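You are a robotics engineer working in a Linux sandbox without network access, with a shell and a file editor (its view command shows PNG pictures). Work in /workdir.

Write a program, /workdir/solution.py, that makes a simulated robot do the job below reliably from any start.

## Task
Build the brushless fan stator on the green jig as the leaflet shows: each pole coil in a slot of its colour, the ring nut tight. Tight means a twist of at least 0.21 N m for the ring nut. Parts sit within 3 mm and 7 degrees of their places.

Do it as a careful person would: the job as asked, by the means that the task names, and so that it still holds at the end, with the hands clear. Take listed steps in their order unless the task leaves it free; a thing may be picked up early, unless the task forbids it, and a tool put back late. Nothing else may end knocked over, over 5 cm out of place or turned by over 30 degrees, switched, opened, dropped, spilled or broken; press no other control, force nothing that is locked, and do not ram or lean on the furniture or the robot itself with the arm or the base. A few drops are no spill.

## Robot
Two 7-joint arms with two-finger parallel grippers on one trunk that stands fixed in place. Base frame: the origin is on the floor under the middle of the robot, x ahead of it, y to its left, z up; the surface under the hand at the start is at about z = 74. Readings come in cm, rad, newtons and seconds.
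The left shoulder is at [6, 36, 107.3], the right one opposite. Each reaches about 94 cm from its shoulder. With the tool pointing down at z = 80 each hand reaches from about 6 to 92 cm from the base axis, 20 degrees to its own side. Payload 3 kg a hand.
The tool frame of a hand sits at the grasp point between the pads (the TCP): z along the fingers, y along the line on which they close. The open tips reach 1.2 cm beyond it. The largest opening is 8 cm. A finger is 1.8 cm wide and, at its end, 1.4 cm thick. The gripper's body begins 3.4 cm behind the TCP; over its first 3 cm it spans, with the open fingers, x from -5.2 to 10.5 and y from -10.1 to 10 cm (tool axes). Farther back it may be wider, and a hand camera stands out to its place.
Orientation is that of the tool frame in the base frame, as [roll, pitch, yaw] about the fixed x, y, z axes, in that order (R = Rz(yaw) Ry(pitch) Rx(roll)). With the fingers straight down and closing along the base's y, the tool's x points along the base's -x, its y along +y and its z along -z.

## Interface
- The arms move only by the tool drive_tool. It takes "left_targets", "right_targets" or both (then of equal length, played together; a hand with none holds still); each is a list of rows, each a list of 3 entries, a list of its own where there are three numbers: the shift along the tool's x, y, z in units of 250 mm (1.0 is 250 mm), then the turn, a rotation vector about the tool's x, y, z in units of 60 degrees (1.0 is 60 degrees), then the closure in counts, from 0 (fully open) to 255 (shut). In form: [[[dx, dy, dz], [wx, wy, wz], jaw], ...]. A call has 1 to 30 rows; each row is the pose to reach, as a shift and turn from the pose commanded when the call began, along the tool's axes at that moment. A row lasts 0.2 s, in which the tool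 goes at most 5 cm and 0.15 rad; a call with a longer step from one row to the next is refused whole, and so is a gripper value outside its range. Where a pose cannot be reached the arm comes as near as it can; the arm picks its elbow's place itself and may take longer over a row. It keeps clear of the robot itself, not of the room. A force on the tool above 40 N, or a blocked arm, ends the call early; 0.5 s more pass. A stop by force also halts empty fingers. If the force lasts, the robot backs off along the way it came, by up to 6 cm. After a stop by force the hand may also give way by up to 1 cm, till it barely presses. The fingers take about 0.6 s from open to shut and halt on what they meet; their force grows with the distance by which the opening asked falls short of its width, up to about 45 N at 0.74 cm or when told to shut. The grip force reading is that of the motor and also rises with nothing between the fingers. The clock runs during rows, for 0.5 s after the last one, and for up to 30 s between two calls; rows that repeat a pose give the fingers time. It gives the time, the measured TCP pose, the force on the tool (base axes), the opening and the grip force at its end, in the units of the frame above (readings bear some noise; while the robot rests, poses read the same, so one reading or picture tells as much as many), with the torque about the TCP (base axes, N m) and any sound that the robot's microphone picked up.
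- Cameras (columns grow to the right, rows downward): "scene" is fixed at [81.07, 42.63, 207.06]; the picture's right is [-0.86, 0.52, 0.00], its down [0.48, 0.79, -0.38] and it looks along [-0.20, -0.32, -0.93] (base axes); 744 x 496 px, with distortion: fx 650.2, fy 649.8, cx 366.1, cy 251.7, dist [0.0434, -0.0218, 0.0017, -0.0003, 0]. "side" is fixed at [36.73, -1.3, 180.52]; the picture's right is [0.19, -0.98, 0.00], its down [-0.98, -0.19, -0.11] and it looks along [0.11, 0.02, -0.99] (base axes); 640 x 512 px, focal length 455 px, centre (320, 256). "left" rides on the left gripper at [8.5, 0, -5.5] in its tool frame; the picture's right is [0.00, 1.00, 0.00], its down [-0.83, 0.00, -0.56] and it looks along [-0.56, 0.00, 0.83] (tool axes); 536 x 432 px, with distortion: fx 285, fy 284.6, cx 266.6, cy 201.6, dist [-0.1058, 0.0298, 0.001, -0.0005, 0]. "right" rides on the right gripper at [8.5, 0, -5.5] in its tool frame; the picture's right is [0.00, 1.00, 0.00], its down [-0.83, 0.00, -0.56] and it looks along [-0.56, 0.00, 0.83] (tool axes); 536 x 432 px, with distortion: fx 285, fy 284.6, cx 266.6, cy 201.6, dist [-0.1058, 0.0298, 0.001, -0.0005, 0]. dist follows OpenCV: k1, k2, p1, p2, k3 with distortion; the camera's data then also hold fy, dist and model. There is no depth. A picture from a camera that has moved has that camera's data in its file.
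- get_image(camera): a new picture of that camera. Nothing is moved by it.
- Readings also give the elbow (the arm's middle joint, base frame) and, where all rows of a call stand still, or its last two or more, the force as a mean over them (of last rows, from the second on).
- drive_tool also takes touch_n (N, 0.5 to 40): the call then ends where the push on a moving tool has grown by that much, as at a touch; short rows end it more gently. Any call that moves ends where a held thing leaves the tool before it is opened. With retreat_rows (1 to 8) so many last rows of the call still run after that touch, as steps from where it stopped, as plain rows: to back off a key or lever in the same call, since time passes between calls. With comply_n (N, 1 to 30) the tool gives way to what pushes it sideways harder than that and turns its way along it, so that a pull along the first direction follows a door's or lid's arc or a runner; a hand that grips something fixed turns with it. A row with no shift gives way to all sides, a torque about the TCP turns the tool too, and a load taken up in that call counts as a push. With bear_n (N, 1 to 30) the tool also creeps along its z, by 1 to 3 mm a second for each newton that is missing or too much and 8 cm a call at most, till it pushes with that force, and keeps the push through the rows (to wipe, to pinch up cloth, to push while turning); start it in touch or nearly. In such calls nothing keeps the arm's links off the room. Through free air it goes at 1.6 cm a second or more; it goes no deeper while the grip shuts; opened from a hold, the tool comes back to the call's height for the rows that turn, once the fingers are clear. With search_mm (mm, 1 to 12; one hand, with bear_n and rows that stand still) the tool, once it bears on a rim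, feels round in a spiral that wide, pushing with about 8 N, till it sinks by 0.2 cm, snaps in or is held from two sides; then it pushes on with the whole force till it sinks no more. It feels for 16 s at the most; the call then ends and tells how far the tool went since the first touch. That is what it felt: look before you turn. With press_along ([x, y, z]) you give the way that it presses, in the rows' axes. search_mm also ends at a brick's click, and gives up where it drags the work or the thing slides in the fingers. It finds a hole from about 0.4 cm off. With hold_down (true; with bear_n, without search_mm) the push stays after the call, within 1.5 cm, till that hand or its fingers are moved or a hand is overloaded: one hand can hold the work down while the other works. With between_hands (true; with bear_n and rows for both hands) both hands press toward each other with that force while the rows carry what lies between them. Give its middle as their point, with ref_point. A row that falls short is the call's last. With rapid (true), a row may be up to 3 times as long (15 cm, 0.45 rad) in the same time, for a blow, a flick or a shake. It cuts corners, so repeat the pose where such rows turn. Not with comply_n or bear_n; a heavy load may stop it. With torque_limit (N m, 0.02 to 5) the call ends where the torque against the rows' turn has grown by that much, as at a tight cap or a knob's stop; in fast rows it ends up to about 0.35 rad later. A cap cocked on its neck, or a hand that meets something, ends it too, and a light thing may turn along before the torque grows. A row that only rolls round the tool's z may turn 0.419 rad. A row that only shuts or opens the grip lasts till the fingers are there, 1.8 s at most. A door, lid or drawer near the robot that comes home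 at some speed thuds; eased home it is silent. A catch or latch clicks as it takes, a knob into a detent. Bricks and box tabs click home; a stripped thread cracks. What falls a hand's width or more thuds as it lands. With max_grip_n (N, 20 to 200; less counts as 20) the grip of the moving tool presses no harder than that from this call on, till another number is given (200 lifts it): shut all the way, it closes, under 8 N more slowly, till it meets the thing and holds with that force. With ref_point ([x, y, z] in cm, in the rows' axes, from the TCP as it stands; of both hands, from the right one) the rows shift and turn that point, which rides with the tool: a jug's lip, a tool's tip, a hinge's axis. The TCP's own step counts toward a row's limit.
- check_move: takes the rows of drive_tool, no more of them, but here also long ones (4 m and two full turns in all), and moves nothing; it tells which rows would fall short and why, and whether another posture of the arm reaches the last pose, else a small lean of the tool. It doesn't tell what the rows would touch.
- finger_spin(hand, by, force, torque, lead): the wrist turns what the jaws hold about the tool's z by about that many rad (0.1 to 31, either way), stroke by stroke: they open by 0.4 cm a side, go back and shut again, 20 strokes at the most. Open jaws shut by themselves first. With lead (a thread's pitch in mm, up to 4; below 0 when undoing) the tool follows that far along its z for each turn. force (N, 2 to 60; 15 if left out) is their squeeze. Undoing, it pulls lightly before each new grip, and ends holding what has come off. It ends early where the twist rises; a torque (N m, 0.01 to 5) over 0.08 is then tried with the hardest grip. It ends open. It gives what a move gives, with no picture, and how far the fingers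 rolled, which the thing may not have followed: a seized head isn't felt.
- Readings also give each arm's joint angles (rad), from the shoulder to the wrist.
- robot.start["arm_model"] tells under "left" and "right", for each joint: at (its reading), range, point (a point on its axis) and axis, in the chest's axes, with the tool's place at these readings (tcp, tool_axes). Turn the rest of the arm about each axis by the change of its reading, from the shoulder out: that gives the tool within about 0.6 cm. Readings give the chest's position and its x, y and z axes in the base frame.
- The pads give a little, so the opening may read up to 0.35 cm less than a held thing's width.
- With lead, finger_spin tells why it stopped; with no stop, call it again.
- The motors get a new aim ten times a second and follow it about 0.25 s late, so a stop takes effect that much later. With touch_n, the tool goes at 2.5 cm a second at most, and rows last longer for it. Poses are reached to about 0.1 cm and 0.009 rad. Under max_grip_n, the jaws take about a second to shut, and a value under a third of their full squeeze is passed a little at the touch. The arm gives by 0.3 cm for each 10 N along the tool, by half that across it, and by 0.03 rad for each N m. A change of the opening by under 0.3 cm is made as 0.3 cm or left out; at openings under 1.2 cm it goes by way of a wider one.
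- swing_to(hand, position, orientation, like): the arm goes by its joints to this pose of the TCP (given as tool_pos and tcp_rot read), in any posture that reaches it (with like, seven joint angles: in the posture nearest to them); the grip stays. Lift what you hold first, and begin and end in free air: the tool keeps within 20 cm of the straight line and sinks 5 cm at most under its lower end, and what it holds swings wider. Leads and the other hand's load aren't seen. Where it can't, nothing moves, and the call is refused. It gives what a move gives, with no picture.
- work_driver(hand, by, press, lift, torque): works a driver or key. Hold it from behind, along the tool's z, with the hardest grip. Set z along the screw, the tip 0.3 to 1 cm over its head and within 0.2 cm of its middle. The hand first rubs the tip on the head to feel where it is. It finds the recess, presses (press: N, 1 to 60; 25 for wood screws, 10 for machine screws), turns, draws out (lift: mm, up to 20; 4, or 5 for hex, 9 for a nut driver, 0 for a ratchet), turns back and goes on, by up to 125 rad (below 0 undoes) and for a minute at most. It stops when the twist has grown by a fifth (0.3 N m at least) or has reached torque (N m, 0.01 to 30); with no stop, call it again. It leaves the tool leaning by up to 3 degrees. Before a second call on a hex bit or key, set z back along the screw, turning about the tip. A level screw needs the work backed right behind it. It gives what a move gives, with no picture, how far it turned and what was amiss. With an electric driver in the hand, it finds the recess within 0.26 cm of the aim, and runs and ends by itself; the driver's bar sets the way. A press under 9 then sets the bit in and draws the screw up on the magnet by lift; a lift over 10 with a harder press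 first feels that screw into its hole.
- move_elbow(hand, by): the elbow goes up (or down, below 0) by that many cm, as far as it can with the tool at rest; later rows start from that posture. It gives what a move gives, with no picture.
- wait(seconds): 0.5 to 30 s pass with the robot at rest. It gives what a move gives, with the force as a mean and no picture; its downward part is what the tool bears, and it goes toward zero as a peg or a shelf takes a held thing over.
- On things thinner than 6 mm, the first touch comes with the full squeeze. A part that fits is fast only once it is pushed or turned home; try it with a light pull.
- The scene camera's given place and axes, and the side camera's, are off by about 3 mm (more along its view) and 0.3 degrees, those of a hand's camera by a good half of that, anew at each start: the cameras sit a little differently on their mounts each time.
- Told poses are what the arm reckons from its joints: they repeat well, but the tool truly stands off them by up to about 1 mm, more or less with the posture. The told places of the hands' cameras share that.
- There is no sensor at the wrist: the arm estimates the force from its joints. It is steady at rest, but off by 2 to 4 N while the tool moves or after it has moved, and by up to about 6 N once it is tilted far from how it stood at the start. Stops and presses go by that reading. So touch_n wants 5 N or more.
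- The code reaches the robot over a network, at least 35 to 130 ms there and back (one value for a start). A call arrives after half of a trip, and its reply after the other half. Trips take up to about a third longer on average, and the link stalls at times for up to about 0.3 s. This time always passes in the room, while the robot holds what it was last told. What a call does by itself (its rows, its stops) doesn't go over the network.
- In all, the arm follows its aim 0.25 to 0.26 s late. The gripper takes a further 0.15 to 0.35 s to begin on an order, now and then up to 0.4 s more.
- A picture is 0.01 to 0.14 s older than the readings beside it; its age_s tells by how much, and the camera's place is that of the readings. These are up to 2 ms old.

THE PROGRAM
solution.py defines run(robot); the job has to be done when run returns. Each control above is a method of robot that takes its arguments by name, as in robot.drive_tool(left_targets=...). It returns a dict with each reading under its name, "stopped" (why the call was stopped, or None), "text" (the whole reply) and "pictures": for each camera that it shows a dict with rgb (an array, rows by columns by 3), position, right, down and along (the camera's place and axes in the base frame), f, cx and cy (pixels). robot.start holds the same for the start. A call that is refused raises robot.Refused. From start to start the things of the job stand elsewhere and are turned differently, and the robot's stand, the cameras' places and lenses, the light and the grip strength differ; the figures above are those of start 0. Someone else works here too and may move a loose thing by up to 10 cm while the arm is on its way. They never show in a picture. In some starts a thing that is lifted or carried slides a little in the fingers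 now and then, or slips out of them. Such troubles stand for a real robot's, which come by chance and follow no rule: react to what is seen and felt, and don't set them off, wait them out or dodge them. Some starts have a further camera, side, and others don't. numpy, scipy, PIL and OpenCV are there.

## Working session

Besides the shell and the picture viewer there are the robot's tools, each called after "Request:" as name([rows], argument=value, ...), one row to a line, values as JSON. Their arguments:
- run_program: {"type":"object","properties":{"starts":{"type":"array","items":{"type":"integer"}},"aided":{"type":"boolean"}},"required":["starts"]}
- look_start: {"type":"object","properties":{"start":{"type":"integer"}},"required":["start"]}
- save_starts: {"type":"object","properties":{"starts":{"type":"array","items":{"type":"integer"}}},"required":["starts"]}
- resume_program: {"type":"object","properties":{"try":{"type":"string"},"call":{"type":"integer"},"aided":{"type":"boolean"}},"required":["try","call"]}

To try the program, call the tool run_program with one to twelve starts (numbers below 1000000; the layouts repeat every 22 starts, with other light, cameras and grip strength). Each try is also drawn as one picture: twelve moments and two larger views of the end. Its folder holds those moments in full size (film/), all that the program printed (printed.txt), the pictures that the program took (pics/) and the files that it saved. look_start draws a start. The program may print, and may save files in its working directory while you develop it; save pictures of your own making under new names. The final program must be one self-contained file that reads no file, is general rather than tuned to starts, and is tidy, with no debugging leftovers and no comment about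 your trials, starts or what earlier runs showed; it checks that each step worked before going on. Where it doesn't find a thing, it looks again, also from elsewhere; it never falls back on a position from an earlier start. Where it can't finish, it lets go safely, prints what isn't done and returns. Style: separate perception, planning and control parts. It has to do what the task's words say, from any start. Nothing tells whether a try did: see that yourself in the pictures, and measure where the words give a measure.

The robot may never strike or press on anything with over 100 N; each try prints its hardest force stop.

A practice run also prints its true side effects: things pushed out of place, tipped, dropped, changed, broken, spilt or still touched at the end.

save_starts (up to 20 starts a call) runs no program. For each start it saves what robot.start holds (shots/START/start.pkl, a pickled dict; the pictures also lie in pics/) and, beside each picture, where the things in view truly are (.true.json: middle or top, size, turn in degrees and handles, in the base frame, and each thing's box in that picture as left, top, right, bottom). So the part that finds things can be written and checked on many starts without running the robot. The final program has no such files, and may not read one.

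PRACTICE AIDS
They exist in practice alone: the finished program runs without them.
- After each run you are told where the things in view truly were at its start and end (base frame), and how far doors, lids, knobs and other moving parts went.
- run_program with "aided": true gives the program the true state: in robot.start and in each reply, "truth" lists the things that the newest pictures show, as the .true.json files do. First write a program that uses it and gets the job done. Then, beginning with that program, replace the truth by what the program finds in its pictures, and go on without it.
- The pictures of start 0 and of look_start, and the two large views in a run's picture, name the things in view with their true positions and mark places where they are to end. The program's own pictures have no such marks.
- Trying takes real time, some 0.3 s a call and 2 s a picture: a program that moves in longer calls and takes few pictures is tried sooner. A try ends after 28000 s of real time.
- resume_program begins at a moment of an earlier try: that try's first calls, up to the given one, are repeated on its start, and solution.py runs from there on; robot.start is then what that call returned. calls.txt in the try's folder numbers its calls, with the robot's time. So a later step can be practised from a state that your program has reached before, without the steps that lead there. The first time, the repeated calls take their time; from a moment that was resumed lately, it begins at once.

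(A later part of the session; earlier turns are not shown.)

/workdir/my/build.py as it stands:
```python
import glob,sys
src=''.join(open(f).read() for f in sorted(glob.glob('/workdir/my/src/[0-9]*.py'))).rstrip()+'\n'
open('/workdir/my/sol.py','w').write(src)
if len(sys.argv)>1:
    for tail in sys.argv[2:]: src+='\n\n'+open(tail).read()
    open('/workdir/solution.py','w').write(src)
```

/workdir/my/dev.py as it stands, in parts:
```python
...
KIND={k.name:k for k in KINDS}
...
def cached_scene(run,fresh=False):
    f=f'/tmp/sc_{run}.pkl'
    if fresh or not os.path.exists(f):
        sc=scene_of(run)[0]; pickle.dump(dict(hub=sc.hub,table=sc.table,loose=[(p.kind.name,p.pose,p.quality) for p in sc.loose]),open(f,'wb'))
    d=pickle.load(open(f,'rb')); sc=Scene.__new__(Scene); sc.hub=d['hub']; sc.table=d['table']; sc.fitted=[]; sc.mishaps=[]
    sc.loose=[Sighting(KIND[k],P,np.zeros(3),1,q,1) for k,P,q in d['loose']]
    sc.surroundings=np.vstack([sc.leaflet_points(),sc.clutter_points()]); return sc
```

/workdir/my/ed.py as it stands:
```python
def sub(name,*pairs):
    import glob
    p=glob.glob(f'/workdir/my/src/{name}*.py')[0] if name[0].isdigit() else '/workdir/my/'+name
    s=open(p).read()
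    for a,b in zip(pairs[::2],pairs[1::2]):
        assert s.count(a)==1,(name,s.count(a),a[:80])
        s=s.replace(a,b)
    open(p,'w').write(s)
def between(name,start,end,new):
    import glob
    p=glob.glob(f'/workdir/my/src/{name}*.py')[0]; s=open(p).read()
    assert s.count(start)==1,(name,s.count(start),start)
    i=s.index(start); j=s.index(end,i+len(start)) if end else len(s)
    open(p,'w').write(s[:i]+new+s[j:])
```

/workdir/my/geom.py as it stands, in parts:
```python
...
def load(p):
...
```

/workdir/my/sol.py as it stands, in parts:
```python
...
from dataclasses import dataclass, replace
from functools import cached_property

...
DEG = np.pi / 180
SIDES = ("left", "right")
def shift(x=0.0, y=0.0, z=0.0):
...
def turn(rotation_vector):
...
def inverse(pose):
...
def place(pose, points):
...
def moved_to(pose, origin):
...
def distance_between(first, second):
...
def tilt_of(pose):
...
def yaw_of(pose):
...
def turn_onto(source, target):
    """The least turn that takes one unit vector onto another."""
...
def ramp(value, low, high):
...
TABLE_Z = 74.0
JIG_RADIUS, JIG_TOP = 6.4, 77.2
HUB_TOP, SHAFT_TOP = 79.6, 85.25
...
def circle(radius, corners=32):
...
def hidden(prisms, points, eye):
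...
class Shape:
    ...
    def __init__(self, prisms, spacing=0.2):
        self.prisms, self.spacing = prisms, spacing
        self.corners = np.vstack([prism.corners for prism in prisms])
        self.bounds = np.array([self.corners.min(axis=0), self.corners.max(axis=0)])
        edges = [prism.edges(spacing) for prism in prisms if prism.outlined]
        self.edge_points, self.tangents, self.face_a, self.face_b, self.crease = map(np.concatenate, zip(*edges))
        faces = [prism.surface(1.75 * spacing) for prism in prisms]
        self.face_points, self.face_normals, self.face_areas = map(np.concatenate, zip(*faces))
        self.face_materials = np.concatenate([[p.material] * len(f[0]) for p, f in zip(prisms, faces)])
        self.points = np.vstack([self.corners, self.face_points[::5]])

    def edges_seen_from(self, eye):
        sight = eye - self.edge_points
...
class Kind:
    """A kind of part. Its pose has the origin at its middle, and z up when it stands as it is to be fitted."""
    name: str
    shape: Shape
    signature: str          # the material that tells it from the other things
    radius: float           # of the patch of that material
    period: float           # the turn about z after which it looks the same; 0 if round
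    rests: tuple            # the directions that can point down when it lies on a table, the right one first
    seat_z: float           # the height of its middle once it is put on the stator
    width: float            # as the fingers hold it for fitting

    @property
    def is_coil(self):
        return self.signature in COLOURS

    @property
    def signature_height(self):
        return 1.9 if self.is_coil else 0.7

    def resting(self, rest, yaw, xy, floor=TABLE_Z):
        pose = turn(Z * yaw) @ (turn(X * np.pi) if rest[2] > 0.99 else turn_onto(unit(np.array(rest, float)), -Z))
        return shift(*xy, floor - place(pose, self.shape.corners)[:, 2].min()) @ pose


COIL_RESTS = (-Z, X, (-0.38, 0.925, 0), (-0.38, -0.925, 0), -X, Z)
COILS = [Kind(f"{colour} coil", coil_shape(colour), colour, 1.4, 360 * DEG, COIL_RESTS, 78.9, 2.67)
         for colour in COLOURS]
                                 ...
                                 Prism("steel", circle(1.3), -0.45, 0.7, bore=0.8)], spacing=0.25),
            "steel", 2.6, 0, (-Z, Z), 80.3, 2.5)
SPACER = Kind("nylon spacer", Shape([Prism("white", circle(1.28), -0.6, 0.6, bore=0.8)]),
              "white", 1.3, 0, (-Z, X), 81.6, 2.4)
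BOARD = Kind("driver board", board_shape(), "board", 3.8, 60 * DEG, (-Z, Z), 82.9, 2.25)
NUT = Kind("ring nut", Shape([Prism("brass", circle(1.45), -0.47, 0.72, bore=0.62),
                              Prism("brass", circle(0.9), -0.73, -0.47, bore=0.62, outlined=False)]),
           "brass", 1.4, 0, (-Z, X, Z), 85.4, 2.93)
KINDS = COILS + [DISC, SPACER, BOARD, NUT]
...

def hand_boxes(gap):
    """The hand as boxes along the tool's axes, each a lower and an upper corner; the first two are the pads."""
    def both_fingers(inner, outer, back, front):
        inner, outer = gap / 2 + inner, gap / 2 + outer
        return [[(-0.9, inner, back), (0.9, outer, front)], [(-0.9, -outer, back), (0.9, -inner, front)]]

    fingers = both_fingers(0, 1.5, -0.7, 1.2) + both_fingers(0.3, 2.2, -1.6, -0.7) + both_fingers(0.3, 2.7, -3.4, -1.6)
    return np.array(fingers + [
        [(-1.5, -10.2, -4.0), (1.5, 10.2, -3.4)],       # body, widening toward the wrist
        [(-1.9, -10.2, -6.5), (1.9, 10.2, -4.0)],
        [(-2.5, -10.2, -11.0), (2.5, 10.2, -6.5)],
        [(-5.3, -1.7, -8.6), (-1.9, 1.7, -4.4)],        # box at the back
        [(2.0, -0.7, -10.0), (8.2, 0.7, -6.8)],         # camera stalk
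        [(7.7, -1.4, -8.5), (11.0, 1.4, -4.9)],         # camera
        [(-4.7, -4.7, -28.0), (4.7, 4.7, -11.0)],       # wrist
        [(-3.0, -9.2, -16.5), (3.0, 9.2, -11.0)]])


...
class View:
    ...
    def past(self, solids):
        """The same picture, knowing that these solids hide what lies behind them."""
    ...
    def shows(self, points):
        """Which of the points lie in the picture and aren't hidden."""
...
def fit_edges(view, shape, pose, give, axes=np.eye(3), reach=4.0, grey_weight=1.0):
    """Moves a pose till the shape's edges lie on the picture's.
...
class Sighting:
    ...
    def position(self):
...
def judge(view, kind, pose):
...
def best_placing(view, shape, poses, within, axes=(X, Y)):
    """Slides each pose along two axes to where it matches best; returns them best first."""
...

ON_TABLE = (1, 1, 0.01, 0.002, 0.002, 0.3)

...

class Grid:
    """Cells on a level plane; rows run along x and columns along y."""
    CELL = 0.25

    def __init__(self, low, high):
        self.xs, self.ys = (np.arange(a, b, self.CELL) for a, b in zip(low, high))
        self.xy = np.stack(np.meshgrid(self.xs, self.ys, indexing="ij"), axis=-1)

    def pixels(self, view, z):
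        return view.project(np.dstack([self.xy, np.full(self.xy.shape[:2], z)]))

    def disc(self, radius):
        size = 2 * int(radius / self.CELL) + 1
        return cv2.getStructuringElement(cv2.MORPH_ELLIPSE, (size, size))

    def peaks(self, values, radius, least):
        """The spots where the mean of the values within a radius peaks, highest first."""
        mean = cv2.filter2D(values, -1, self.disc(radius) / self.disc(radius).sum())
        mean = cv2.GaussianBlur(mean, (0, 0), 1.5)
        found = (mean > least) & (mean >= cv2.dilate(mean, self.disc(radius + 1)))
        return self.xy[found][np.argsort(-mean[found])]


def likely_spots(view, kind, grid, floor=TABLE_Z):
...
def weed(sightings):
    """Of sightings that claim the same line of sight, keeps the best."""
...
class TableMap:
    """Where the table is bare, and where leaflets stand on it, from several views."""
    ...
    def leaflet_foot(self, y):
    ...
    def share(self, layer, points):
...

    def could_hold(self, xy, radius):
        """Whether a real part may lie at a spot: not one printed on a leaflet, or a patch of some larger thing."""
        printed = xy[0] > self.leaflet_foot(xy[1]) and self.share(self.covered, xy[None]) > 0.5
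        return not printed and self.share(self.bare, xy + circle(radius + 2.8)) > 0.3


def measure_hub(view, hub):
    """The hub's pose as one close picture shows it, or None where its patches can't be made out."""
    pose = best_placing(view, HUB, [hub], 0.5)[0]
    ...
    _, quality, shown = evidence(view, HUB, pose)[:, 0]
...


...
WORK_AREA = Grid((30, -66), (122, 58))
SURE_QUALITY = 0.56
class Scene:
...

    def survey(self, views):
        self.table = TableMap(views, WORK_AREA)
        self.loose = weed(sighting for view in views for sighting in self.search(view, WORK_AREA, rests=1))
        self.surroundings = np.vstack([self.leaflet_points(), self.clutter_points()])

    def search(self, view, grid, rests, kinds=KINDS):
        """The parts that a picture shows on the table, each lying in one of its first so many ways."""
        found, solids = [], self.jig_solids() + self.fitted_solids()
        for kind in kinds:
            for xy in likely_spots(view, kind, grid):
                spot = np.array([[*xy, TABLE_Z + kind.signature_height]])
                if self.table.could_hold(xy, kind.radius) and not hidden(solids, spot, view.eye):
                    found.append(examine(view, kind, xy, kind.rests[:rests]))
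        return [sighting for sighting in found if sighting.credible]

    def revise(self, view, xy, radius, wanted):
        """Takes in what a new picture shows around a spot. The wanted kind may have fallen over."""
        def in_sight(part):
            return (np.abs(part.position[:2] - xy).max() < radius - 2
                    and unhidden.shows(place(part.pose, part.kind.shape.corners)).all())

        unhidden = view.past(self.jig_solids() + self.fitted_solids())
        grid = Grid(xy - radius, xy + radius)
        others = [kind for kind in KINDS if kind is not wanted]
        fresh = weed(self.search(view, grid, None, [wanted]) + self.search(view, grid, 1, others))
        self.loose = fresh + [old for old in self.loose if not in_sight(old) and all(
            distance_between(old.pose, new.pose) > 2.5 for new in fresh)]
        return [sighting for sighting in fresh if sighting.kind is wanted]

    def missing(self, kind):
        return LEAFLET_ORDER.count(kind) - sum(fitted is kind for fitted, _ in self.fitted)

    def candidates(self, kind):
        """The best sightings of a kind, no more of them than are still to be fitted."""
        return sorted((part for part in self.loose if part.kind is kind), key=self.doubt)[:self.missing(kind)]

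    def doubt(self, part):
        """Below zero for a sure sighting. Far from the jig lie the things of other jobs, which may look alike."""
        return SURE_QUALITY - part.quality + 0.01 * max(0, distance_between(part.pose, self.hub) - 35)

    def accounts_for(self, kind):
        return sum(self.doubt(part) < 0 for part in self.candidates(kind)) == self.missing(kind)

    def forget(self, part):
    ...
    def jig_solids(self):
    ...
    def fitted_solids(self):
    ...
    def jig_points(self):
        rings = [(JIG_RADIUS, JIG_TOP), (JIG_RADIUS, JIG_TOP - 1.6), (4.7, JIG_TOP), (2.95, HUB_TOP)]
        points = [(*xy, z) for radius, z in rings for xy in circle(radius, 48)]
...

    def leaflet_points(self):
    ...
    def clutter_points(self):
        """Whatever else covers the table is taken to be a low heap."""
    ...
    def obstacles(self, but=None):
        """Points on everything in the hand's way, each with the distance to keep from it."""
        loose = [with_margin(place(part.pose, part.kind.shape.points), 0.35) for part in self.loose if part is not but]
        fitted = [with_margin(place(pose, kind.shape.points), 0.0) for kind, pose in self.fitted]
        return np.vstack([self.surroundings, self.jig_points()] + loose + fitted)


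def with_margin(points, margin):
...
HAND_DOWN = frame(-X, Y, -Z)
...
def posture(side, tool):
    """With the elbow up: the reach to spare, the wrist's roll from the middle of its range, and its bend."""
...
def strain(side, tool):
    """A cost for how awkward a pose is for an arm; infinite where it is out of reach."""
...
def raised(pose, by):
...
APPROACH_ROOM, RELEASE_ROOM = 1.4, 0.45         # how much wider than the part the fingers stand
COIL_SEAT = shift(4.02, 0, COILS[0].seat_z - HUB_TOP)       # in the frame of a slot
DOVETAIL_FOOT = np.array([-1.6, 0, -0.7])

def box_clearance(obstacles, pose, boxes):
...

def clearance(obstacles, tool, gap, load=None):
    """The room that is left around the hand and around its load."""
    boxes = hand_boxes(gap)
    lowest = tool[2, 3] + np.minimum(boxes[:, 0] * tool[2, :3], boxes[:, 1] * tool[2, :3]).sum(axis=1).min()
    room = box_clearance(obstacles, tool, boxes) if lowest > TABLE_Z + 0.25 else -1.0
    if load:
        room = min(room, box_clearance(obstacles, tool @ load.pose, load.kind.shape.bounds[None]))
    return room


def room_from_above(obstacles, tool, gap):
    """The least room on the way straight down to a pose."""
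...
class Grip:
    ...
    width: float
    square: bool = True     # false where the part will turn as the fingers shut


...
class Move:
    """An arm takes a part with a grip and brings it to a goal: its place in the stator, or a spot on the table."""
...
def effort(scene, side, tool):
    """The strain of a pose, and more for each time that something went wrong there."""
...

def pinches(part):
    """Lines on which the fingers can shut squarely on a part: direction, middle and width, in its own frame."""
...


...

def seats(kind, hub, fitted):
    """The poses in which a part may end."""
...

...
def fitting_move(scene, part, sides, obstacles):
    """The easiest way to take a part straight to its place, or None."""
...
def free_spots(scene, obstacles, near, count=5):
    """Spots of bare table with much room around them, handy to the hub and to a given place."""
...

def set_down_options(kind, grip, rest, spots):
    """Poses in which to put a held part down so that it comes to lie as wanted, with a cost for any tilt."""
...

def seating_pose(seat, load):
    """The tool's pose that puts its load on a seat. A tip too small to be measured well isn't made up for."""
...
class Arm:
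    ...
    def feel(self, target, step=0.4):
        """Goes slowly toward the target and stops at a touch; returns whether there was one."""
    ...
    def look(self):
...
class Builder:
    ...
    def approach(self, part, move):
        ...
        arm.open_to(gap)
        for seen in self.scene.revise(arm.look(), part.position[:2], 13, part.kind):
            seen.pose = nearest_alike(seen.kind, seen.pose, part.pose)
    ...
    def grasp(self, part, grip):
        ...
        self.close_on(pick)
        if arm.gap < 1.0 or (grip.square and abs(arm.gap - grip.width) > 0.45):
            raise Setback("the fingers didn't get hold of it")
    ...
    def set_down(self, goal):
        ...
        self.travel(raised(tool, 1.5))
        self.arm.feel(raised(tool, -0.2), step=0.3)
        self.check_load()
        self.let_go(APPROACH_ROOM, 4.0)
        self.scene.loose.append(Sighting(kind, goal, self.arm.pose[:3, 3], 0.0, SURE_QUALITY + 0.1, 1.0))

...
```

View /workdir/my/a.png

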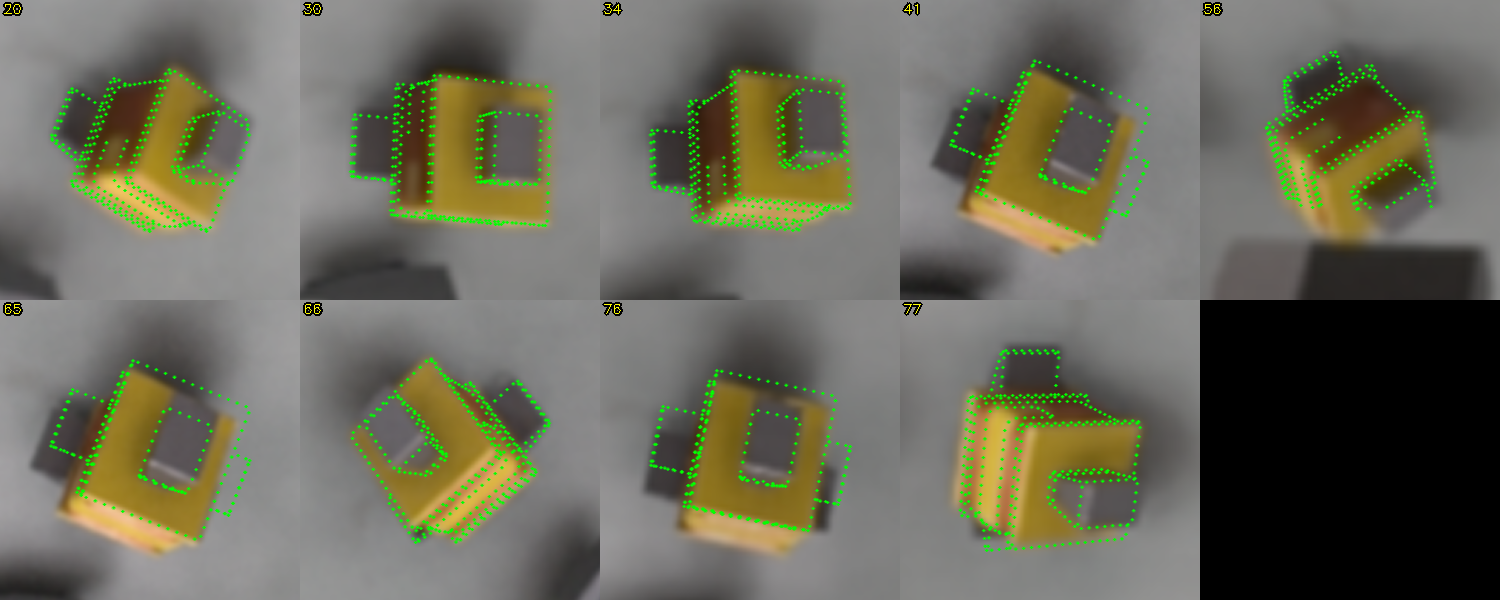

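```bash
cd /workdir/my; cp -r src src_v1; cat > e.py <<'E'
from ed import *
# ---- shapes
sub('20','''    @property
    def signature_height(self):''','''    @property
    def balance(self):
        """Its centre of mass."""
        return 0.3 * X * self.is_coil

    @property
    def signature_height(self):''',
'''COIL_RESTS = (-Z, X, (-0.38, 0.925, 0), (-0.38, -0.925, 0), -X, Z)
''','''COIL_RESTS = (-Z, Z, X, -X, *((x, side * y, side * z) for side in (1, -1) for x, y, z in (
    (-0.38, 0.925, 0), (0.71, 0, 0.7), (-0.55, 0, 0.83), (0, 0.68, 0.73), (0, 0.68, -0.73))))
RING_LEANS = ((0.4, 0, -0.92), (0.75, 0, -0.66), (0.5, 0, 0.87))        # of a ring that is propped on something
''',
'''"steel", 2.6, 0, (-Z, Z), 80.3, 2.5)''','''"steel", 2.6, 0, (-Z, Z, *RING_LEANS), 80.3, 2.5)''',
'''"white", 1.3, 0, (-Z, X), 81.6, 2.4)''','''"white", 1.3, 0, (-Z, X, *RING_LEANS[:2]), 81.6, 2.4)''',
'''60 * DEG, (-Z, Z), 82.9, 2.25)''','''60 * DEG, (-Z, Z, *RING_LEANS), 82.9, 2.25)''',
'''"brass", 1.4, 0, (-Z, X, Z), 85.4, 2.93)''','''"brass", 1.4, 0, (-Z, Z, X, *RING_LEANS), 85.4, 2.93)''',
'''# the directions that can point down when it lies on a table, the right one first''','''# the directions that can point down where it lies, the right one first''')
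# ---- perception
between('35','ON_TABLE = ','class Grid:','''# How far a first guess may be off, for a part that stands on the table, has tumbled on it, or is perched on the jig.
ON_TABLE = (1, 1, 0.01, 0.002, 0.002, 0.3)
TUMBLED = (1, 1, 0.15, 0.15, 0.15, 0.3)
PERCHED = (1.5, 1.5, 1.5, 0.3, 0.3, 0.3)


def examine(view, kind, xy, rests, give=ON_TABLE, floor=TABLE_Z):
    """The pose in which a part of this kind best explains the picture near a spot."""
    poses = []
    for rest in rests:
        period = kind.period if abs(rest[2]) > 0.99 else 2 * np.pi
        poses += [kind.resting(rest, yaw, xy, floor) for yaw in np.arange(0, max(period, 0.1), 15 * DEG)]
    likeliest = best_placing(view, kind.shape, poses, 1.0)[:2 + 2 * len(rests)]
    fitted = [judge(view, kind, fit_edges(view, kind.shape, pose, give, reach=3)) for pose in likeliest]
    return max(fitted, key=lambda sighting: sighting.score)


def examine_fallen(view, kind, xy):
    """The same for a part on the table that may have fallen over. In doubt it is taken to stand."""
    standing, fallen = examine(view, kind, xy, kind.rests[:1]), examine(view, kind, xy, kind.rests[1:], TUMBLED)
    return fallen if tilt_of(fallen.pose) > 12 * DEG and fallen.score > 1.06 * standing.score else standing


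''')
between('35','    def could_hold(self','def measure_hub','''    def on_leaflet(self, xy):
        return xy[0] > self.leaflet_foot(xy[1]) and self.share(self.covered, xy[None]) > 0.5

    def in_the_open(self, xy, radius):
        """Whether a spot has bare table around it, unlike a patch of some larger thing."""
        return self.share(self.bare, xy + circle(radius + 2.8)) > 0.3


''')
sub('35','''    @property
    def credible(self):''','''    @property
    def perched(self):
        """Whether it lies on the jig or the stator, not on the table."""
        return place(self.pose, self.kind.shape.corners)[:, 2].min() > TABLE_Z + 1.2

    @property
    def credible(self):''')
between('40','    def survey(self','    def missing(self','''    def survey(self, views):
        self.table = TableMap(views, WORK_AREA)
        self.loose = weed(sighting for view in views for sighting in self.standing_parts(view, WORK_AREA, KINDS))
        self.leaflets, self.clutter = self.leaflet_points(), self.clutter_points()

    def spots_on_table(self, view, grid, kind):
        solids = self.jig_solids() + self.fitted_solids()
        return [xy for xy in likely_spots(view, kind, grid) if not self.table.on_leaflet(xy)
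                and not hidden(solids, np.array([[*xy, TABLE_Z + kind.signature_height]]), view.eye)]

    def standing_parts(self, view, grid, kinds):
        found = [examine(view, kind, xy, kind.rests[:1]) for kind in kinds
                 for xy in self.spots_on_table(view, grid, kind) if self.table.in_the_open(xy, kind.radius)]
        return [sighting for sighting in found if sighting.credible]

    def lying_parts(self, view, grid, kind):
        found = [examine_fallen(view, kind, xy) for xy in self.spots_on_table(view, grid, kind)[:6]]
        return [sighting for sighting in found if sighting.credible]

    def perched_parts(self, view, kind):
        """Parts that have come down on the jig or on the stator. A fitted part isn't mistaken for one."""
        hub, unhidden = self.hub[:2, 3], view.past(self.jig_solids() + self.fitted_solids())
        stack_top = max([HUB_TOP] + [pose[2, 3] + part.shape.bounds[1, 2] for part, pose in self.fitted])
        found = [examine(unhidden, kind, xy, kind.rests, PERCHED, floor)
                 for floor in np.linspace(JIG_TOP, stack_top, 3 if stack_top > 82 else 2)
                 for xy in likely_spots(view, kind, Grid(hub - 11, hub + 11), floor)[:3]
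                 if np.linalg.norm(xy - hub) < JIG_RADIUS + 1.5]
        rivals = [judge(view, kind, pose) for fitted, pose in self.fitted if fitted is kind]
        return [one for one in weed([one for one in found if one.credible] + rivals)
                if one not in rivals and one.perched and one.quality > 0.52]

    def revise(self, view, xy, radius, wanted, on_jig=False):
        """Takes in what a new picture shows around a spot. The wanted kind may have fallen over, or onto the jig."""
        def in_sight(part):
            return (np.abs(part.position[:2] - xy).max() < radius - 2
                    and (on_jig if part.perched else unhidden.shows(place(part.pose, part.kind.shape.corners)).all()))

        unhidden = view.past(self.jig_solids() + self.fitted_solids())
        grid = Grid(xy - radius, xy + radius)
        fresh = weed(self.lying_parts(view, grid, wanted) + (self.perched_parts(view, wanted) if on_jig else [])
                     + self.standing_parts(view, grid, [kind for kind in KINDS if kind is not wanted]))
        self.loose = fresh + [old for old in self.loose if not in_sight(old) and all(
            distance_between(old.pose, new.pose) > 2.5 for new in fresh)]
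        return [sighting for sighting in fresh if sighting.kind is wanted]

''')
sub('40','''        """Below zero for a sure sighting. Far from the jig lie the things of other jobs, which may look alike."""
        return SURE_QUALITY - part.quality + 0.01 * max(0, distance_between(part.pose, self.hub) - 35)
''','''        """Below zero for a sure sighting. Far from the jig lie the things of other jobs, which may look alike."""
        far = max(0, distance_between(part.pose, self.hub) - 35)
        hemmed_in = not self.table.in_the_open(part.position[:2], part.kind.radius)
        return SURE_QUALITY - part.quality + 0.01 * far + 0.06 * hemmed_in
''','(4.7, JIG_TOP), (2.95, HUB_TOP)]','(4.7, JIG_TOP), (2.95, HUB_TOP), (1.8, HUB_TOP)]',
'''        """Points on everything in the hand's way, each with the distance to keep from it."""
''','''        """Points on everything in the hand's way but one part, each with the distance to keep from it."""
        clutter = self.clutter
        for part in self.loose:
            away = np.linalg.norm(clutter[:, :2] - part.position[:2], axis=1)
            if np.sum(away < 2) > 6 and self.doubt(part) < 0:       # it lies on that thing, which so is flat
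                clutter = clutter[away > 14]
''','np.vstack([self.surroundings, self.jig_points()] + loose + fitted)','np.vstack([self.leaflets, clutter, self.jig_points()] + loose + fitted)')
# ---- planning
sub('60','''def clearance(obstacles, tool, gap, load=None):
    """The room that is left around the hand and around its load."""
    boxes = hand_boxes(gap)
    lowest = tool[2, 3] + np.minimum(boxes[:, 0] * tool[2, :3], boxes[:, 1] * tool[2, :3]).sum(axis=1).min()
    room = box_clearance(obstacles, tool, boxes) if lowest > TABLE_Z + 0.25 else -1.0
''','''def lowest_point(tool, gap):
    return tool[2, 3] + (hand_boxes(gap) * tool[2, :3]).min(axis=1).sum(axis=1).min()


def clearance(obstacles, tool, gap, load=None):
    """The room that is left around the hand and around its load."""
    room = box_clearance(obstacles, tool, hand_boxes(gap)) if lowest_point(tool, gap) > TABLE_Z + 0.25 else -1.0
''','''    square: bool = True     # false where the part will turn as the fingers shut
''','''    flaw: float = 0.0       # a cost for being less than square, flat and central
''')
between('60','def pinches(part):','def seats(kind','''def pinch(kind, pose):
    """The grip that results as the fingers shut on a part from a pose in its frame; None unless it is sound.

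    Both pads have to meet the part well inside their rims, and nearly opposite each other.
    """
    points = place(inverse(pose), kind.shape.skin)
    off_pad = np.maximum(np.abs(points[:, 0]) - 0.9, np.abs(points[:, 2] - 0.25) - 0.95)
    inside = points[off_pad < -0.3]
    if len(inside) == 0:
        return None
    near = points[off_pad < 0.2, 1]
    low, high = near.min(), near.max()
    if inside[:, 1].min() > low + 0.15 or inside[:, 1].max() < high - 0.15 or not 1.2 < high - low < 6.4:
        return None
    on_pad = points[off_pad < 0]
    patches = [on_pad[depth < depth.min() + 0.1][:, ::2] for depth in (on_pad[:, 1], -on_pad[:, 1])]
    apart = np.maximum(*(a.min(axis=0) - b.max(axis=0) for a, b in (patches, patches[::-1])))
    slant = np.linalg.norm(np.maximum(apart, 0)) / (high - low)
    if slant > 0.25:
        return None
    flatness = sum(ramp(np.linalg.det(np.cov(patch.T, bias=True)), 0, 0.002) for patch in patches)
    lever = np.linalg.norm(np.vstack(patches).mean(axis=0) - place(inverse(pose), kind.balance)[::2])
    return Grip(pose @ shift(y=(low + high) / 2), high - low, 6 * slant + 0.7 * (2 - flatness) + 0.6 * lever)


def grips_on(part, yaws, rolls):
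    """Sound grips on a part as it lies. The yaws count from the level line about which it would be righted."""
    kind, floor = part.kind, place(part.pose, part.kind.shape.corners)[:, 2].min()
    first_yaw = np.arctan2(*part.pose[1::-1, 2]) if np.sin(tilt_of(part.pose)) > 0.15 else yaw_of(part.pose)
    for yaw, roll, pitch in itertools.product(yaws, rolls, range(-55, 56, 5)):
        hand = turn(Z * (first_yaw + yaw * DEG)) @ turn(X * roll * DEG) @ turn(Y * pitch * DEG) @ HAND_DOWN
        hand = moved_to(hand, place(part.pose, kind.balance))
        for aside, back in itertools.product((0, 0.5, -0.5), (0.2, 0.7, 1.2, 1.7)):
            tool = hand @ shift(aside, 0, -back)
            lift = max(0, floor + 0.35 - lowest_point(tool, 5.0))
            grip = pinch(kind, inverse(part.pose) @ raised(tool, lift)) if lift < 0.6 else None
            if grip:
                yield grip


def passes_over(kind, pose, grip):
    """Whether the fingers get down to a grip and shut on it without meeting the rest of the part."""
    points = with_margin(place(pose, kind.shape.points), 0.1)
    steps = [(0, 0.5)] + [(height, APPROACH_ROOM) for height in (0, 0.8, 1.6, 2.4)]
    return all(clearance(points, raised(pose @ grip.pose, height), grip.width + room) > 0 for height, room in steps)


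''')
between('60','def set_down_options(','def seating_pose(','''def righted(kind, pose, grip):
    """A held part on the table at the origin, swung about the line between the pads as upright as the hand allows."""
    swung = [pose @ turn(grip.pose[:3, 1] * swing * DEG) for swing in sorted(range(-124, 125, 4), key=abs)]
    for option in sorted(swung, key=lambda option: round(tilt_of(option), 2)):
        option = moved_to(option, (0, 0, 0))
        option = raised(option, TABLE_Z - place(option, kind.shape.corners)[:, 2].min())
        tool = option @ grip.pose
        if tool[2, 2] < -np.cos(MAX_LEAN) and lowest_point(tool, grip.width + APPROACH_ROOM) > TABLE_Z + 0.3:
            return option
    return None


def set_down_options(scene, side, grip, pose, spots):
    """The cost and pose of each way to bring a part from the origin to a free spot."""
    for (rank, spot), yaw in itertools.product(enumerate(spots), np.arange(-6, 6) * 30 * DEG):
        goal = shift(*spot) @ turn(Z * yaw) @ pose
        cost = 0.3 * rank + 0.1 * abs(yaw) + effort(scene, side, goal @ grip.pose)
        if np.isfinite(cost):
            yield cost, goal


def staging_move(scene, part, picks, sides, obstacles):
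    """The easiest way to put a part down where it can be taken for fitting, or else to get it nearer to upright."""
    spots = free_spots(scene, obstacles, part.position)
    options = [replace(pick, goal=goal, cost=pick.cost + cost)
               for pick in picks for cost, goal in set_down_options(scene, pick.side, pick.grip, pick.goal, spots)]
    best = None
    for move in sorted(options, key=lambda move: move.cost):
        if best and move.cost > best.cost - 0.8:
            break
        if room_from_above(obstacles, move.goal @ move.grip.pose, move.grip.width + APPROACH_ROOM) < 0.5:
            continue
        if tilt_of(move.goal) > SETTLES_UPRIGHT:
            return best or move
        then = fitting_move(scene, replace(part, pose=settled(move.goal)), sides, obstacles)
        if then and (best is None or move.cost + then.cost < best.cost):
            best = replace(move, cost=move.cost + then.cost)
    return best


def settled(pose):
    """How a part comes to lie once it is let go on the table."""
    return turn_onto(pose[:3, 2], Z) @ pose if False else pose


def ways_to_take(scene, part, grips, obstacles, least_room, count=8):
    """The best few ways to take a part as it lies; each has the part's righted pose as its goal."""
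    reachable = []
    for grip in grips:
        cost, side = min((effort(scene, side, part.pose @ grip.pose), side) for side in SIDES)
        goal = righted(part.kind, part.pose, grip) if np.isfinite(cost) else None
        if goal is not None:
            cost += grip.flaw + 4 * tilt_of(goal) + 2 * (tilt_of(goal) > SETTLES_UPRIGHT)
            reachable.append(Move(side, grip, goal, False, cost))
    picks = []
    for move in sorted(reachable, key=lambda move: move.cost):
        if len(picks) == count and move.cost > picks[-1].cost:
            break
        room = room_from_above(obstacles, part.pose @ move.grip.pose, move.grip.width + APPROACH_ROOM)
        if room > least_room and all(passes_over(part.kind, pose, move.grip) for pose in (part.pose, move.goal)):
            move.cost += 1.5 * max(0, 1 - room) + 3 * max(0, 0.3 - room)
            picks = sorted(picks + [move], key=lambda move: move.cost)[:count]
    return picks


def plan_move(scene, part, sides):
    """What to do next with a part, or None; sides lists the arms, the one to prefer first."""
    obstacles = scene.obstacles(but=part)
    move = fitting_move(scene, part, sides, obstacles)
    if move is None:
        grips = grips_on(part, range(0, 360, 90), [0])
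        move = staging_move(scene, part, ways_to_take(scene, part, grips, obstacles, 0), sides, obstacles)
    if move is None or (not move.final and tilt_of(move.goal) > max(SETTLES_UPRIGHT, tilt_of(part.pose) - 70 * DEG)):
        grips = grips_on(part, range(0, 360, 10), [0, 6, -6, 12, -12])
        move = staging_move(scene, part, ways_to_take(scene, part, grips, obstacles, -0.2), sides, obstacles)
    return move


def spare_place(scene, side, tool, load):
    """A pose on the table for a part that can't be fitted as it is held, or None."""
    obstacles, grip = scene.obstacles(), Grip(inverse(load.pose), load.gap)
    pose = righted(load.kind, tool @ load.pose, grip)
    spots = free_spots(scene, obstacles, tool[:3, 3]) if pose is not None else []
    for _, goal in sorted(set_down_options(scene, side, grip, pose, spots), key=lambda option: option[0]):
        if room_from_above(obstacles, goal @ grip.pose, load.gap + APPROACH_ROOM) > 0.3:
            return goal
    return None


''')
sub('60','''def settled(pose):
    """How a part comes to lie once it is let go on the table."""
    return turn_onto(pose[:3, 2], Z) @ pose if False else pose
''','''def settled(kind, pose):
    """How a part comes to lie once it is let go on the table."""
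    if tilt_of(pose) > SETTLES_UPRIGHT:
        return pose
    return kind.resting(-Z, yaw_of(turn_onto(pose[:3, 2], Z) @ pose), pose[:2, 3])
''','settled(move.goal)','settled(part.kind, move.goal)',
'''DOVETAIL_FOOT = ''','''MAX_LEAN = 57 * DEG
SETTLES_UPRIGHT = 24 * DEG      # the tilt from which a part still falls onto its foot
DOVETAIL_FOOT = ''')
sub('20','''        self.points = np.vstack([self.corners, self.face_points[::5]])
''','''        self.points = np.vstack([self.corners, self.face_points[::5]])
        self.skin = np.vstack([self.edge_points, self.face_points])
''','''def hand_boxes(gap):''','''@lru_cache(maxsize=64)
def hand_boxes(gap):''')
sub('10','from functools import cached_property','from functools import cached_property, lru_cache')
# ---- job
sub('80','''        if arm.gap < 1.0 or (grip.square and abs(arm.gap - grip.width) > 0.45):''','''        if abs(arm.gap - grip.width) > 0.45:''',
'''        self.arm.feel(raised(tool, -0.2), step=0.3)''','''        self.arm.feel(raised(tool, -0.4), step=0.3)''',
'''Sighting(kind, goal, self.arm.pose[:3, 3], 0.0, SURE_QUALITY + 0.1, 1.0))''','''Sighting(kind, settled(kind, goal), tool[:3, 3], 0.0, SURE_QUALITY + 0.1, 1.0))''',
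'''self.scene.revise(arm.look(), part.position[:2], 13, part.kind):''','''self.scene.revise(arm.look(), part.position[:2], 13, part.kind, part.perched):''')
E
python3 e.py; python3 build.py; sed -i 's/sc.surroundings=np.vstack(\[sc.leaflet_points(),sc.clutter_points()\])/sc.leaflets,sc.clutter=sc.leaflet_points(),sc.clutter_points()/' dev.py
cat > t18.py <<'E'
from dev import *
def P(p):
    e = Rotation.from_matrix(p[:3, :3]).as_euler("xyz", degrees=True)
    return "(%.1f %.1f %.2f|%.0f %.0f %.0f)" % (*p[:3, 3], *e)
def show(sc,part):
    t=time.process_time(); m=plan_move(sc,part,['left','right']); t=time.process_time()-t
    if m is None: print(part.kind.name,P(part.pose),'tilt %.0f'%np.degrees(tilt_of(part.pose)),'NONE %.0fs'%t); return
    print(part.kind.name,P(part.pose),'tilt %.0f'%np.degrees(tilt_of(part.pose)),m.side,'final' if m.final else 'stage',P(part.pose@m.grip.pose),'w%.1f f%.1f'%(m.grip.width,m.grip.flaw),'->',P(m.goal@m.grip.pose),'tilt %.0f c%.1f %.0fs'%(np.degrees(tilt_of(m.goal)),m.cost,t)); return m
if __name__=='__main__':
    sc=cached_scene('018_start15')
    for name in ('blue coil','ring nut','nylon spacer','clamp disc','driver board'):
        K=KIND[name]
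        for r in K.rests[:5 if K.is_coil else 3]+(K.rests[5:9] if K.is_coil else ()):
            part=Sighting(K,K.resting(r,0.7,(58,20)),np.zeros(3),1,.8,1); sc.loose.append(part); show(sc,part); sc.forget(part)
    sc=cached_scene('018_start5'); K=KIND['red coil']
    sc.loose=[p for p in sc.loose if p.kind is not K]
    for x,y,a in ((85.5,.7,-159),(89.6,-6,-156),(91.6,-3.9,-81)):
        part=Sighting(K,K.resting(-Z,a*DEG,(x,y)),np.zeros(3),1,.8,1); sc.loose.append(part); show(sc,part); sc.forget(part)
E
python3 t18.py
```

```text
blue coil (58.0 20.0 75.49|0 0 40) tilt 0 left final (58.3 20.2 76.39|180 0 -140) w2.7 f0.0 -> (69.5 0.1 79.80|-180 0 -150) tilt 0 c0.9 0s
blue coil (58.0 20.0 75.49|180 0 40) tilt 180 left stage (57.4 20.8 76.18|180 -55 -50) w4.0 f0.3 -> (58.2 20.7 77.26|180 37 70) tilt 88 c12.5 3s
blue coil (58.0 20.0 75.99|-40 90 0) tilt 90 left stage (58.6 20.5 76.54|180 -45 -140) w2.6 f0.6 -> (57.9 20.4 76.65|180 35 100) tilt 10 c5.5 2s
blue coil (58.0 20.0 76.00|40 -90 0) tilt 90 left stage (57.5 19.6 77.45|180 -50 40) w4.6 f1.8 -> (57.8 21.3 76.45|180 30 100) tilt 10 c6.9 2s
blue coil (58.0 20.0 75.53|-90 -22 62) tilt 90 right stage (57.9 20.2 75.85|180 -40 -28) w4.3 f0.6 -> (58.2 19.8 76.11|180 32 -58) tilt 18 c6.0 2s
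blue coil (58.0 20.0 76.08|-180 45 -140) tilt 135 left stage (58.3 20.2 77.02|-180 -50 -140) w2.6 f0.6 -> (57.8 20.9 76.55|180 34 100) tilt 51 c9.9 2s
blue coil (58.0 20.0 75.69|180 -34 -140) tilt 146 left stage (57.0 19.1 77.16|180 -40 40) w4.6 f1.9 -> (58.4 21.1 77.69|180 40 70) tilt 66 c11.8 2s
blue coil (58.0 20.0 76.07|-137 0 40) tilt 137 left stage (57.9 20.1 76.18|-180 -55 -50) w4.0 f0.0 -> (58.0 20.1 76.35|180 33 70) tilt 49 c9.4 2s
blue coil (58.0 20.0 76.07|-43 0 40) tilt 43 left stage (58.0 20.0 76.76|180 5 130) w4.0 f0.1 -> (57.8 19.6 76.06|-180 -39 70) tilt 1 c2.7 1s
ring nut (58.0 20.0 74.73|0 0 40) tilt 0 left final (58.0 20.0 75.73|180 0 115) w2.9 f0.0 -> (65.7 -2.1 86.40|180 0 105) tilt 0 c0.2 0s
ring nut (58.0 20.0 74.72|180 0 40) tilt 180 left stage (58.3 20.5 75.84|180 30 60) w2.9 f0.2 -> (57.5 19.1 76.23|180 -54 60) tilt 96 c12.3 13s
ring nut (58.0 20.0 75.45|-40 90 0) tilt 90 left stage (58.6 20.5 76.37|-180 -40 -140) w2.9 f0.2 -> (57.9 20.6 75.99|-180 32 100) tilt 18 c5.0 2s
nylon spacer (58.0 20.0 74.60|0 0 40) tilt 0 left final (58.0 20.0 75.60|180 0 115) w2.4 f0.0 -> (65.7 -2.1 82.60|180 0 105) tilt 0 c0.2 0s
nylon spacer (58.0 20.0 75.28|-40 90 0) tilt 90 left stage (58.6 20.5 76.20|-180 -40 -140) w2.6 f0.2 -> (57.9 20.6 75.98|-180 32 100) tilt 18 c5.0 2s
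nylon spacer (58.0 20.0 75.06|-0 23 40) tilt 23 left stage (58.4 20.3 76.26|180 0 40) w2.6 f0.2 -> (58.0 20.0 75.91|180 -24 70) tilt 1 c1.7 1s
clamp disc (58.0 20.0 74.70|0 0 40) tilt 0 left final (58.0 20.0 75.70|180 0 115) w2.5 f0.0 -> (65.7 -2.1 81.30|180 0 105) tilt 0 c0.2 0s
clamp disc (58.0 20.0 74.70|180 0 40) tilt 180 left stage (57.7 20.4 75.90|180 -45 -50) w5.8 f0.4 -> (58.4 21.1 77.46|-180 39 70) tilt 96 c12.9 2s
clamp disc (58.0 20.0 75.80|-0 23 40) tilt 23 left stage (58.4 20.3 77.00|180 0 40) w2.6 f0.2 -> (58.0 20.0 76.03|180 -24 70) tilt 1 c1.7 1s
driver board (58.0 20.0 74.70|0 0 40) tilt 0 left final (58.0 20.0 75.70|180 0 115) w2.2 f0.0 -> (65.7 -2.1 83.90|180 0 105) tilt 0 c0.2 0s
driver board (58.0 20.0 74.70|180 0 40) tilt 180 NONE 2s
driver board (58.0 20.0 76.32|-0 23 40) tilt 23 left stage (58.4 20.3 77.52|180 0 40) w2.4 f0.3 -> (58.0 20.0 76.04|180 -24 70) tilt 1 c1.9 1s
red coil (85.5 0.7 75.49|0 0 -159) tilt 0 left stage (85.0 0.8 77.25|167 -24 -13) w3.8 f1.5 -> (58.3 -3.6 77.25|167 -24 -133) tilt 0 c9.2 16s
red coil (89.6 -6.0 75.49|0 0 -156) tilt 0 right stage (88.2 -6.6 76.71|-180 30 -156) w4.6 f2.1 -> (63.3 -12.9 76.71|180 30 -36) tilt 0 c10.2 1s
red coil (91.6 -3.9 75.49|0 0 -81) tilt 0 NONE 12s/workdir/my/t18.py:14: UserWarning: Gimbal lock detected. Setting third angle to zero since it is not possible to uniquely determine all angles.
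  part=Sighting(K,K.resting(r,0.7,(58,20)),np.zeros(3),1,.8,1); sc.loose.append(part); show(sc,part); sc.forget(part)
```

```bash
cd /workdir/my; cat > t19.py <<'E'
from t18 import *
sc=cached_scene('018_start5'); K=KIND['red coil']
sc.loose=[p for p in sc.loose if p.kind is not K]
print([sc.table.leaflet_foot(y) for y in (-30,-20,-10,-4,0,10)])
c=sc.clutter; print(c[(np.abs(c[:,0]-90)<5)&(np.abs(c[:,1]+4)<10)])
for x,y,a in ((89.6,-6,-156),(91.6,-3.9,-81)):
    part=Sighting(K,K.resting(-Z,a*DEG,(x,y)),np.zeros(3),1,.8,1); ob=sc.obstacles()
    rows=[]
    for g in grips_on(part,range(0,360,10),[0,6,-6]):
        T=part.pose@g.pose
        for side in SIDES:
            sp,roll,bend=posture(side,T)
            if sp>-1.5: rows.append((g.flaw,side,P(T),'w%.1f'%g.width,'spare %.1f roll %.0f bend %.0f'%(sp,roll/DEG,bend/DEG),'strain %.1f'%strain(side,T),'room %.2f'%room_from_above(ob,T,g.width+1.4),passes_over(K,part.pose,g)))
    print(len(rows))
    for r in sorted(rows)[:12]: print(r)
E
python3 t19.py 2>&1 | grep -v Warn
```

```text
[np.float64(113.75), np.float64(95.25), np.float64(95.25), np.float64(95.0), np.float64(95.0), np.float64(95.0)]
[]
890
(np.float64(0.4085015643003546), 'right', '(89.6 -6.0 75.94|180 -35 24)', 'w2.6', 'spare -0.5 roll 143 bend 28', 'strain inf', 'room 0.03', True)
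(np.float64(0.41521243073769254), 'right', '(89.6 -6.0 75.96|180 -40 24)', 'w2.6', 'spare 0.0 roll 145 bend 20', 'strain inf', 'room -0.81', False)
(np.float64(0.4156599512351266), 'right', '(89.6 -6.0 75.91|180 -30 24)', 'w2.6', 'spare -1.2 roll 142 bend 34', 'strain inf', 'room 1.23', True)
(np.float64(0.4156599512351268), 'right', '(89.6 -6.0 75.91|-180 30 -156)', 'w2.7', 'spare -1.2 roll -38 bend 34', 'strain inf', 'room 1.19', True)
(np.float64(0.4564533218649539), 'right', '(89.4 -6.1 76.35|-180 30 -156)', 'w2.7', 'spare -0.8 roll -38 bend 34', 'strain inf', 'room 1.19', True)
(np.float64(0.4564533218649539), 'right', '(89.4 -6.1 76.35|180 -30 24)', 'w2.6', 'spare -0.8 roll 142 bend 34', 'strain inf', 'room 1.23', True)
(np.float64(0.4875351831444267), 'right', '(89.3 -6.1 76.79|173 -25 27)', 'w2.8', 'spare -1.4 roll 137 bend 40', 'strain inf', 'room 1.24', True)
(np.float64(0.48753518314442684), 'right', '(89.3 -6.1 76.79|-173 25 -153)', 'w2.8', 'spare -1.4 roll -43 bend 40', 'strain inf', 'room 1.09', True)
(np.float64(0.5076416946292701), 'right', '(89.3 -6.1 76.79|-180 25 -156)', 'w2.7', 'spare -1.5 roll -39 bend 41', 'strain inf', 'room 1.19', True)
(np.float64(0.5076416946292701), 'right', '(89.3 -6.1 76.79|180 -25 24)', 'w2.6', 'spare -1.5 roll 141 bend 41', 'strain inf', 'room 1.65', True)
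(np.float64(0.5108351996152778), 'right', '(89.3 -6.1 76.65|-180 35 -156)', 'w2.7', 'spare -0.0 roll -37 bend 28', 'strain inf', 'room 0.20', True)
(np.float64(0.5265747132913496), 'right', '(89.2 -6.2 76.78|-180 30 -156)', 'w2.7', 'spare -0.5 roll -38 bend 34', 'strain inf', 'room 1.19', True)
80
(np.float64(0.08522350254843385), 'right', '(90.7 -4.2 75.81|180 -50 19)', 'w4.1', 'spare -1.4 roll 129 bend 8', 'strain inf', 'room -1.21', True)
(np.float64(0.09505746044322089), 'right', '(90.7 -4.2 75.83|180 -45 19)', 'w4.1', 'spare -1.4 roll 130 bend 15', 'strain inf', 'room -0.74', True)
(np.float64(0.20286089754384595), 'right', '(90.8 -4.1 76.37|-172 -45 3)', 'w4.1', 'spare -1.3 roll 111 bend 15', 'strain inf', 'room -0.32', True)
(np.float64(0.2135577323209757), 'right', '(90.7 -4.1 76.29|-171 -50 2)', 'w4.1', 'spare -1.3 roll 103 bend 10', 'strain inf', 'room -0.66', True)
(np.float64(0.22986429663684288), 'right', '(90.6 -4.1 76.37|-170 -55 1)', 'w4.1', 'spare -1.3 roll 98 bend 5', 'strain inf', 'room -1.04', True)
(np.float64(0.24265509079048078), 'right', '(90.7 -4.0 76.23|171 -50 16)', 'w4.1', 'spare -1.4 roll 91 bend 16', 'strain inf', 'room -2.36', True)
(np.float64(0.27961947357077976), 'right', '(90.6 -4.1 76.18|180 -55 9)', 'w4.0', 'spare -1.4 roll 85 bend 9', 'strain inf', 'room -1.32', True)
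(np.float64(0.2832626547923323), 'right', '(90.7 -4.0 76.26|180 -50 9)', 'w4.0', 'spare -1.3 roll 96 bend 13', 'strain inf', 'room -1.32', True)
(np.float64(0.2847342346820979), 'right', '(90.8 -4.0 76.34|180 -45 9)', 'w4.0', 'spare -1.4 roll 104 bend 18', 'strain inf', 'room -1.19', True)
(np.float64(0.28502900260755165), 'right', '(90.6 -4.0 76.30|170 -55 17)', 'w4.1', 'spare -1.4 roll 80 bend 13', 'strain inf', 'room -2.36', True)
(np.float64(0.31435813673443774), 'right', '(90.5 -4.1 76.29|-172 -40 4)', 'w4.1', 'spare -1.3 roll 115 bend 21', 'strain inf', 'room 0.20', True)
(np.float64(0.3263215169093274), 'right', '(91.0 -4.1 76.67|-171 -50 2)', 'w4.1', 'spare -1.4 roll 104 bend 10', 'strain inf', 'room -0.47', True)
```

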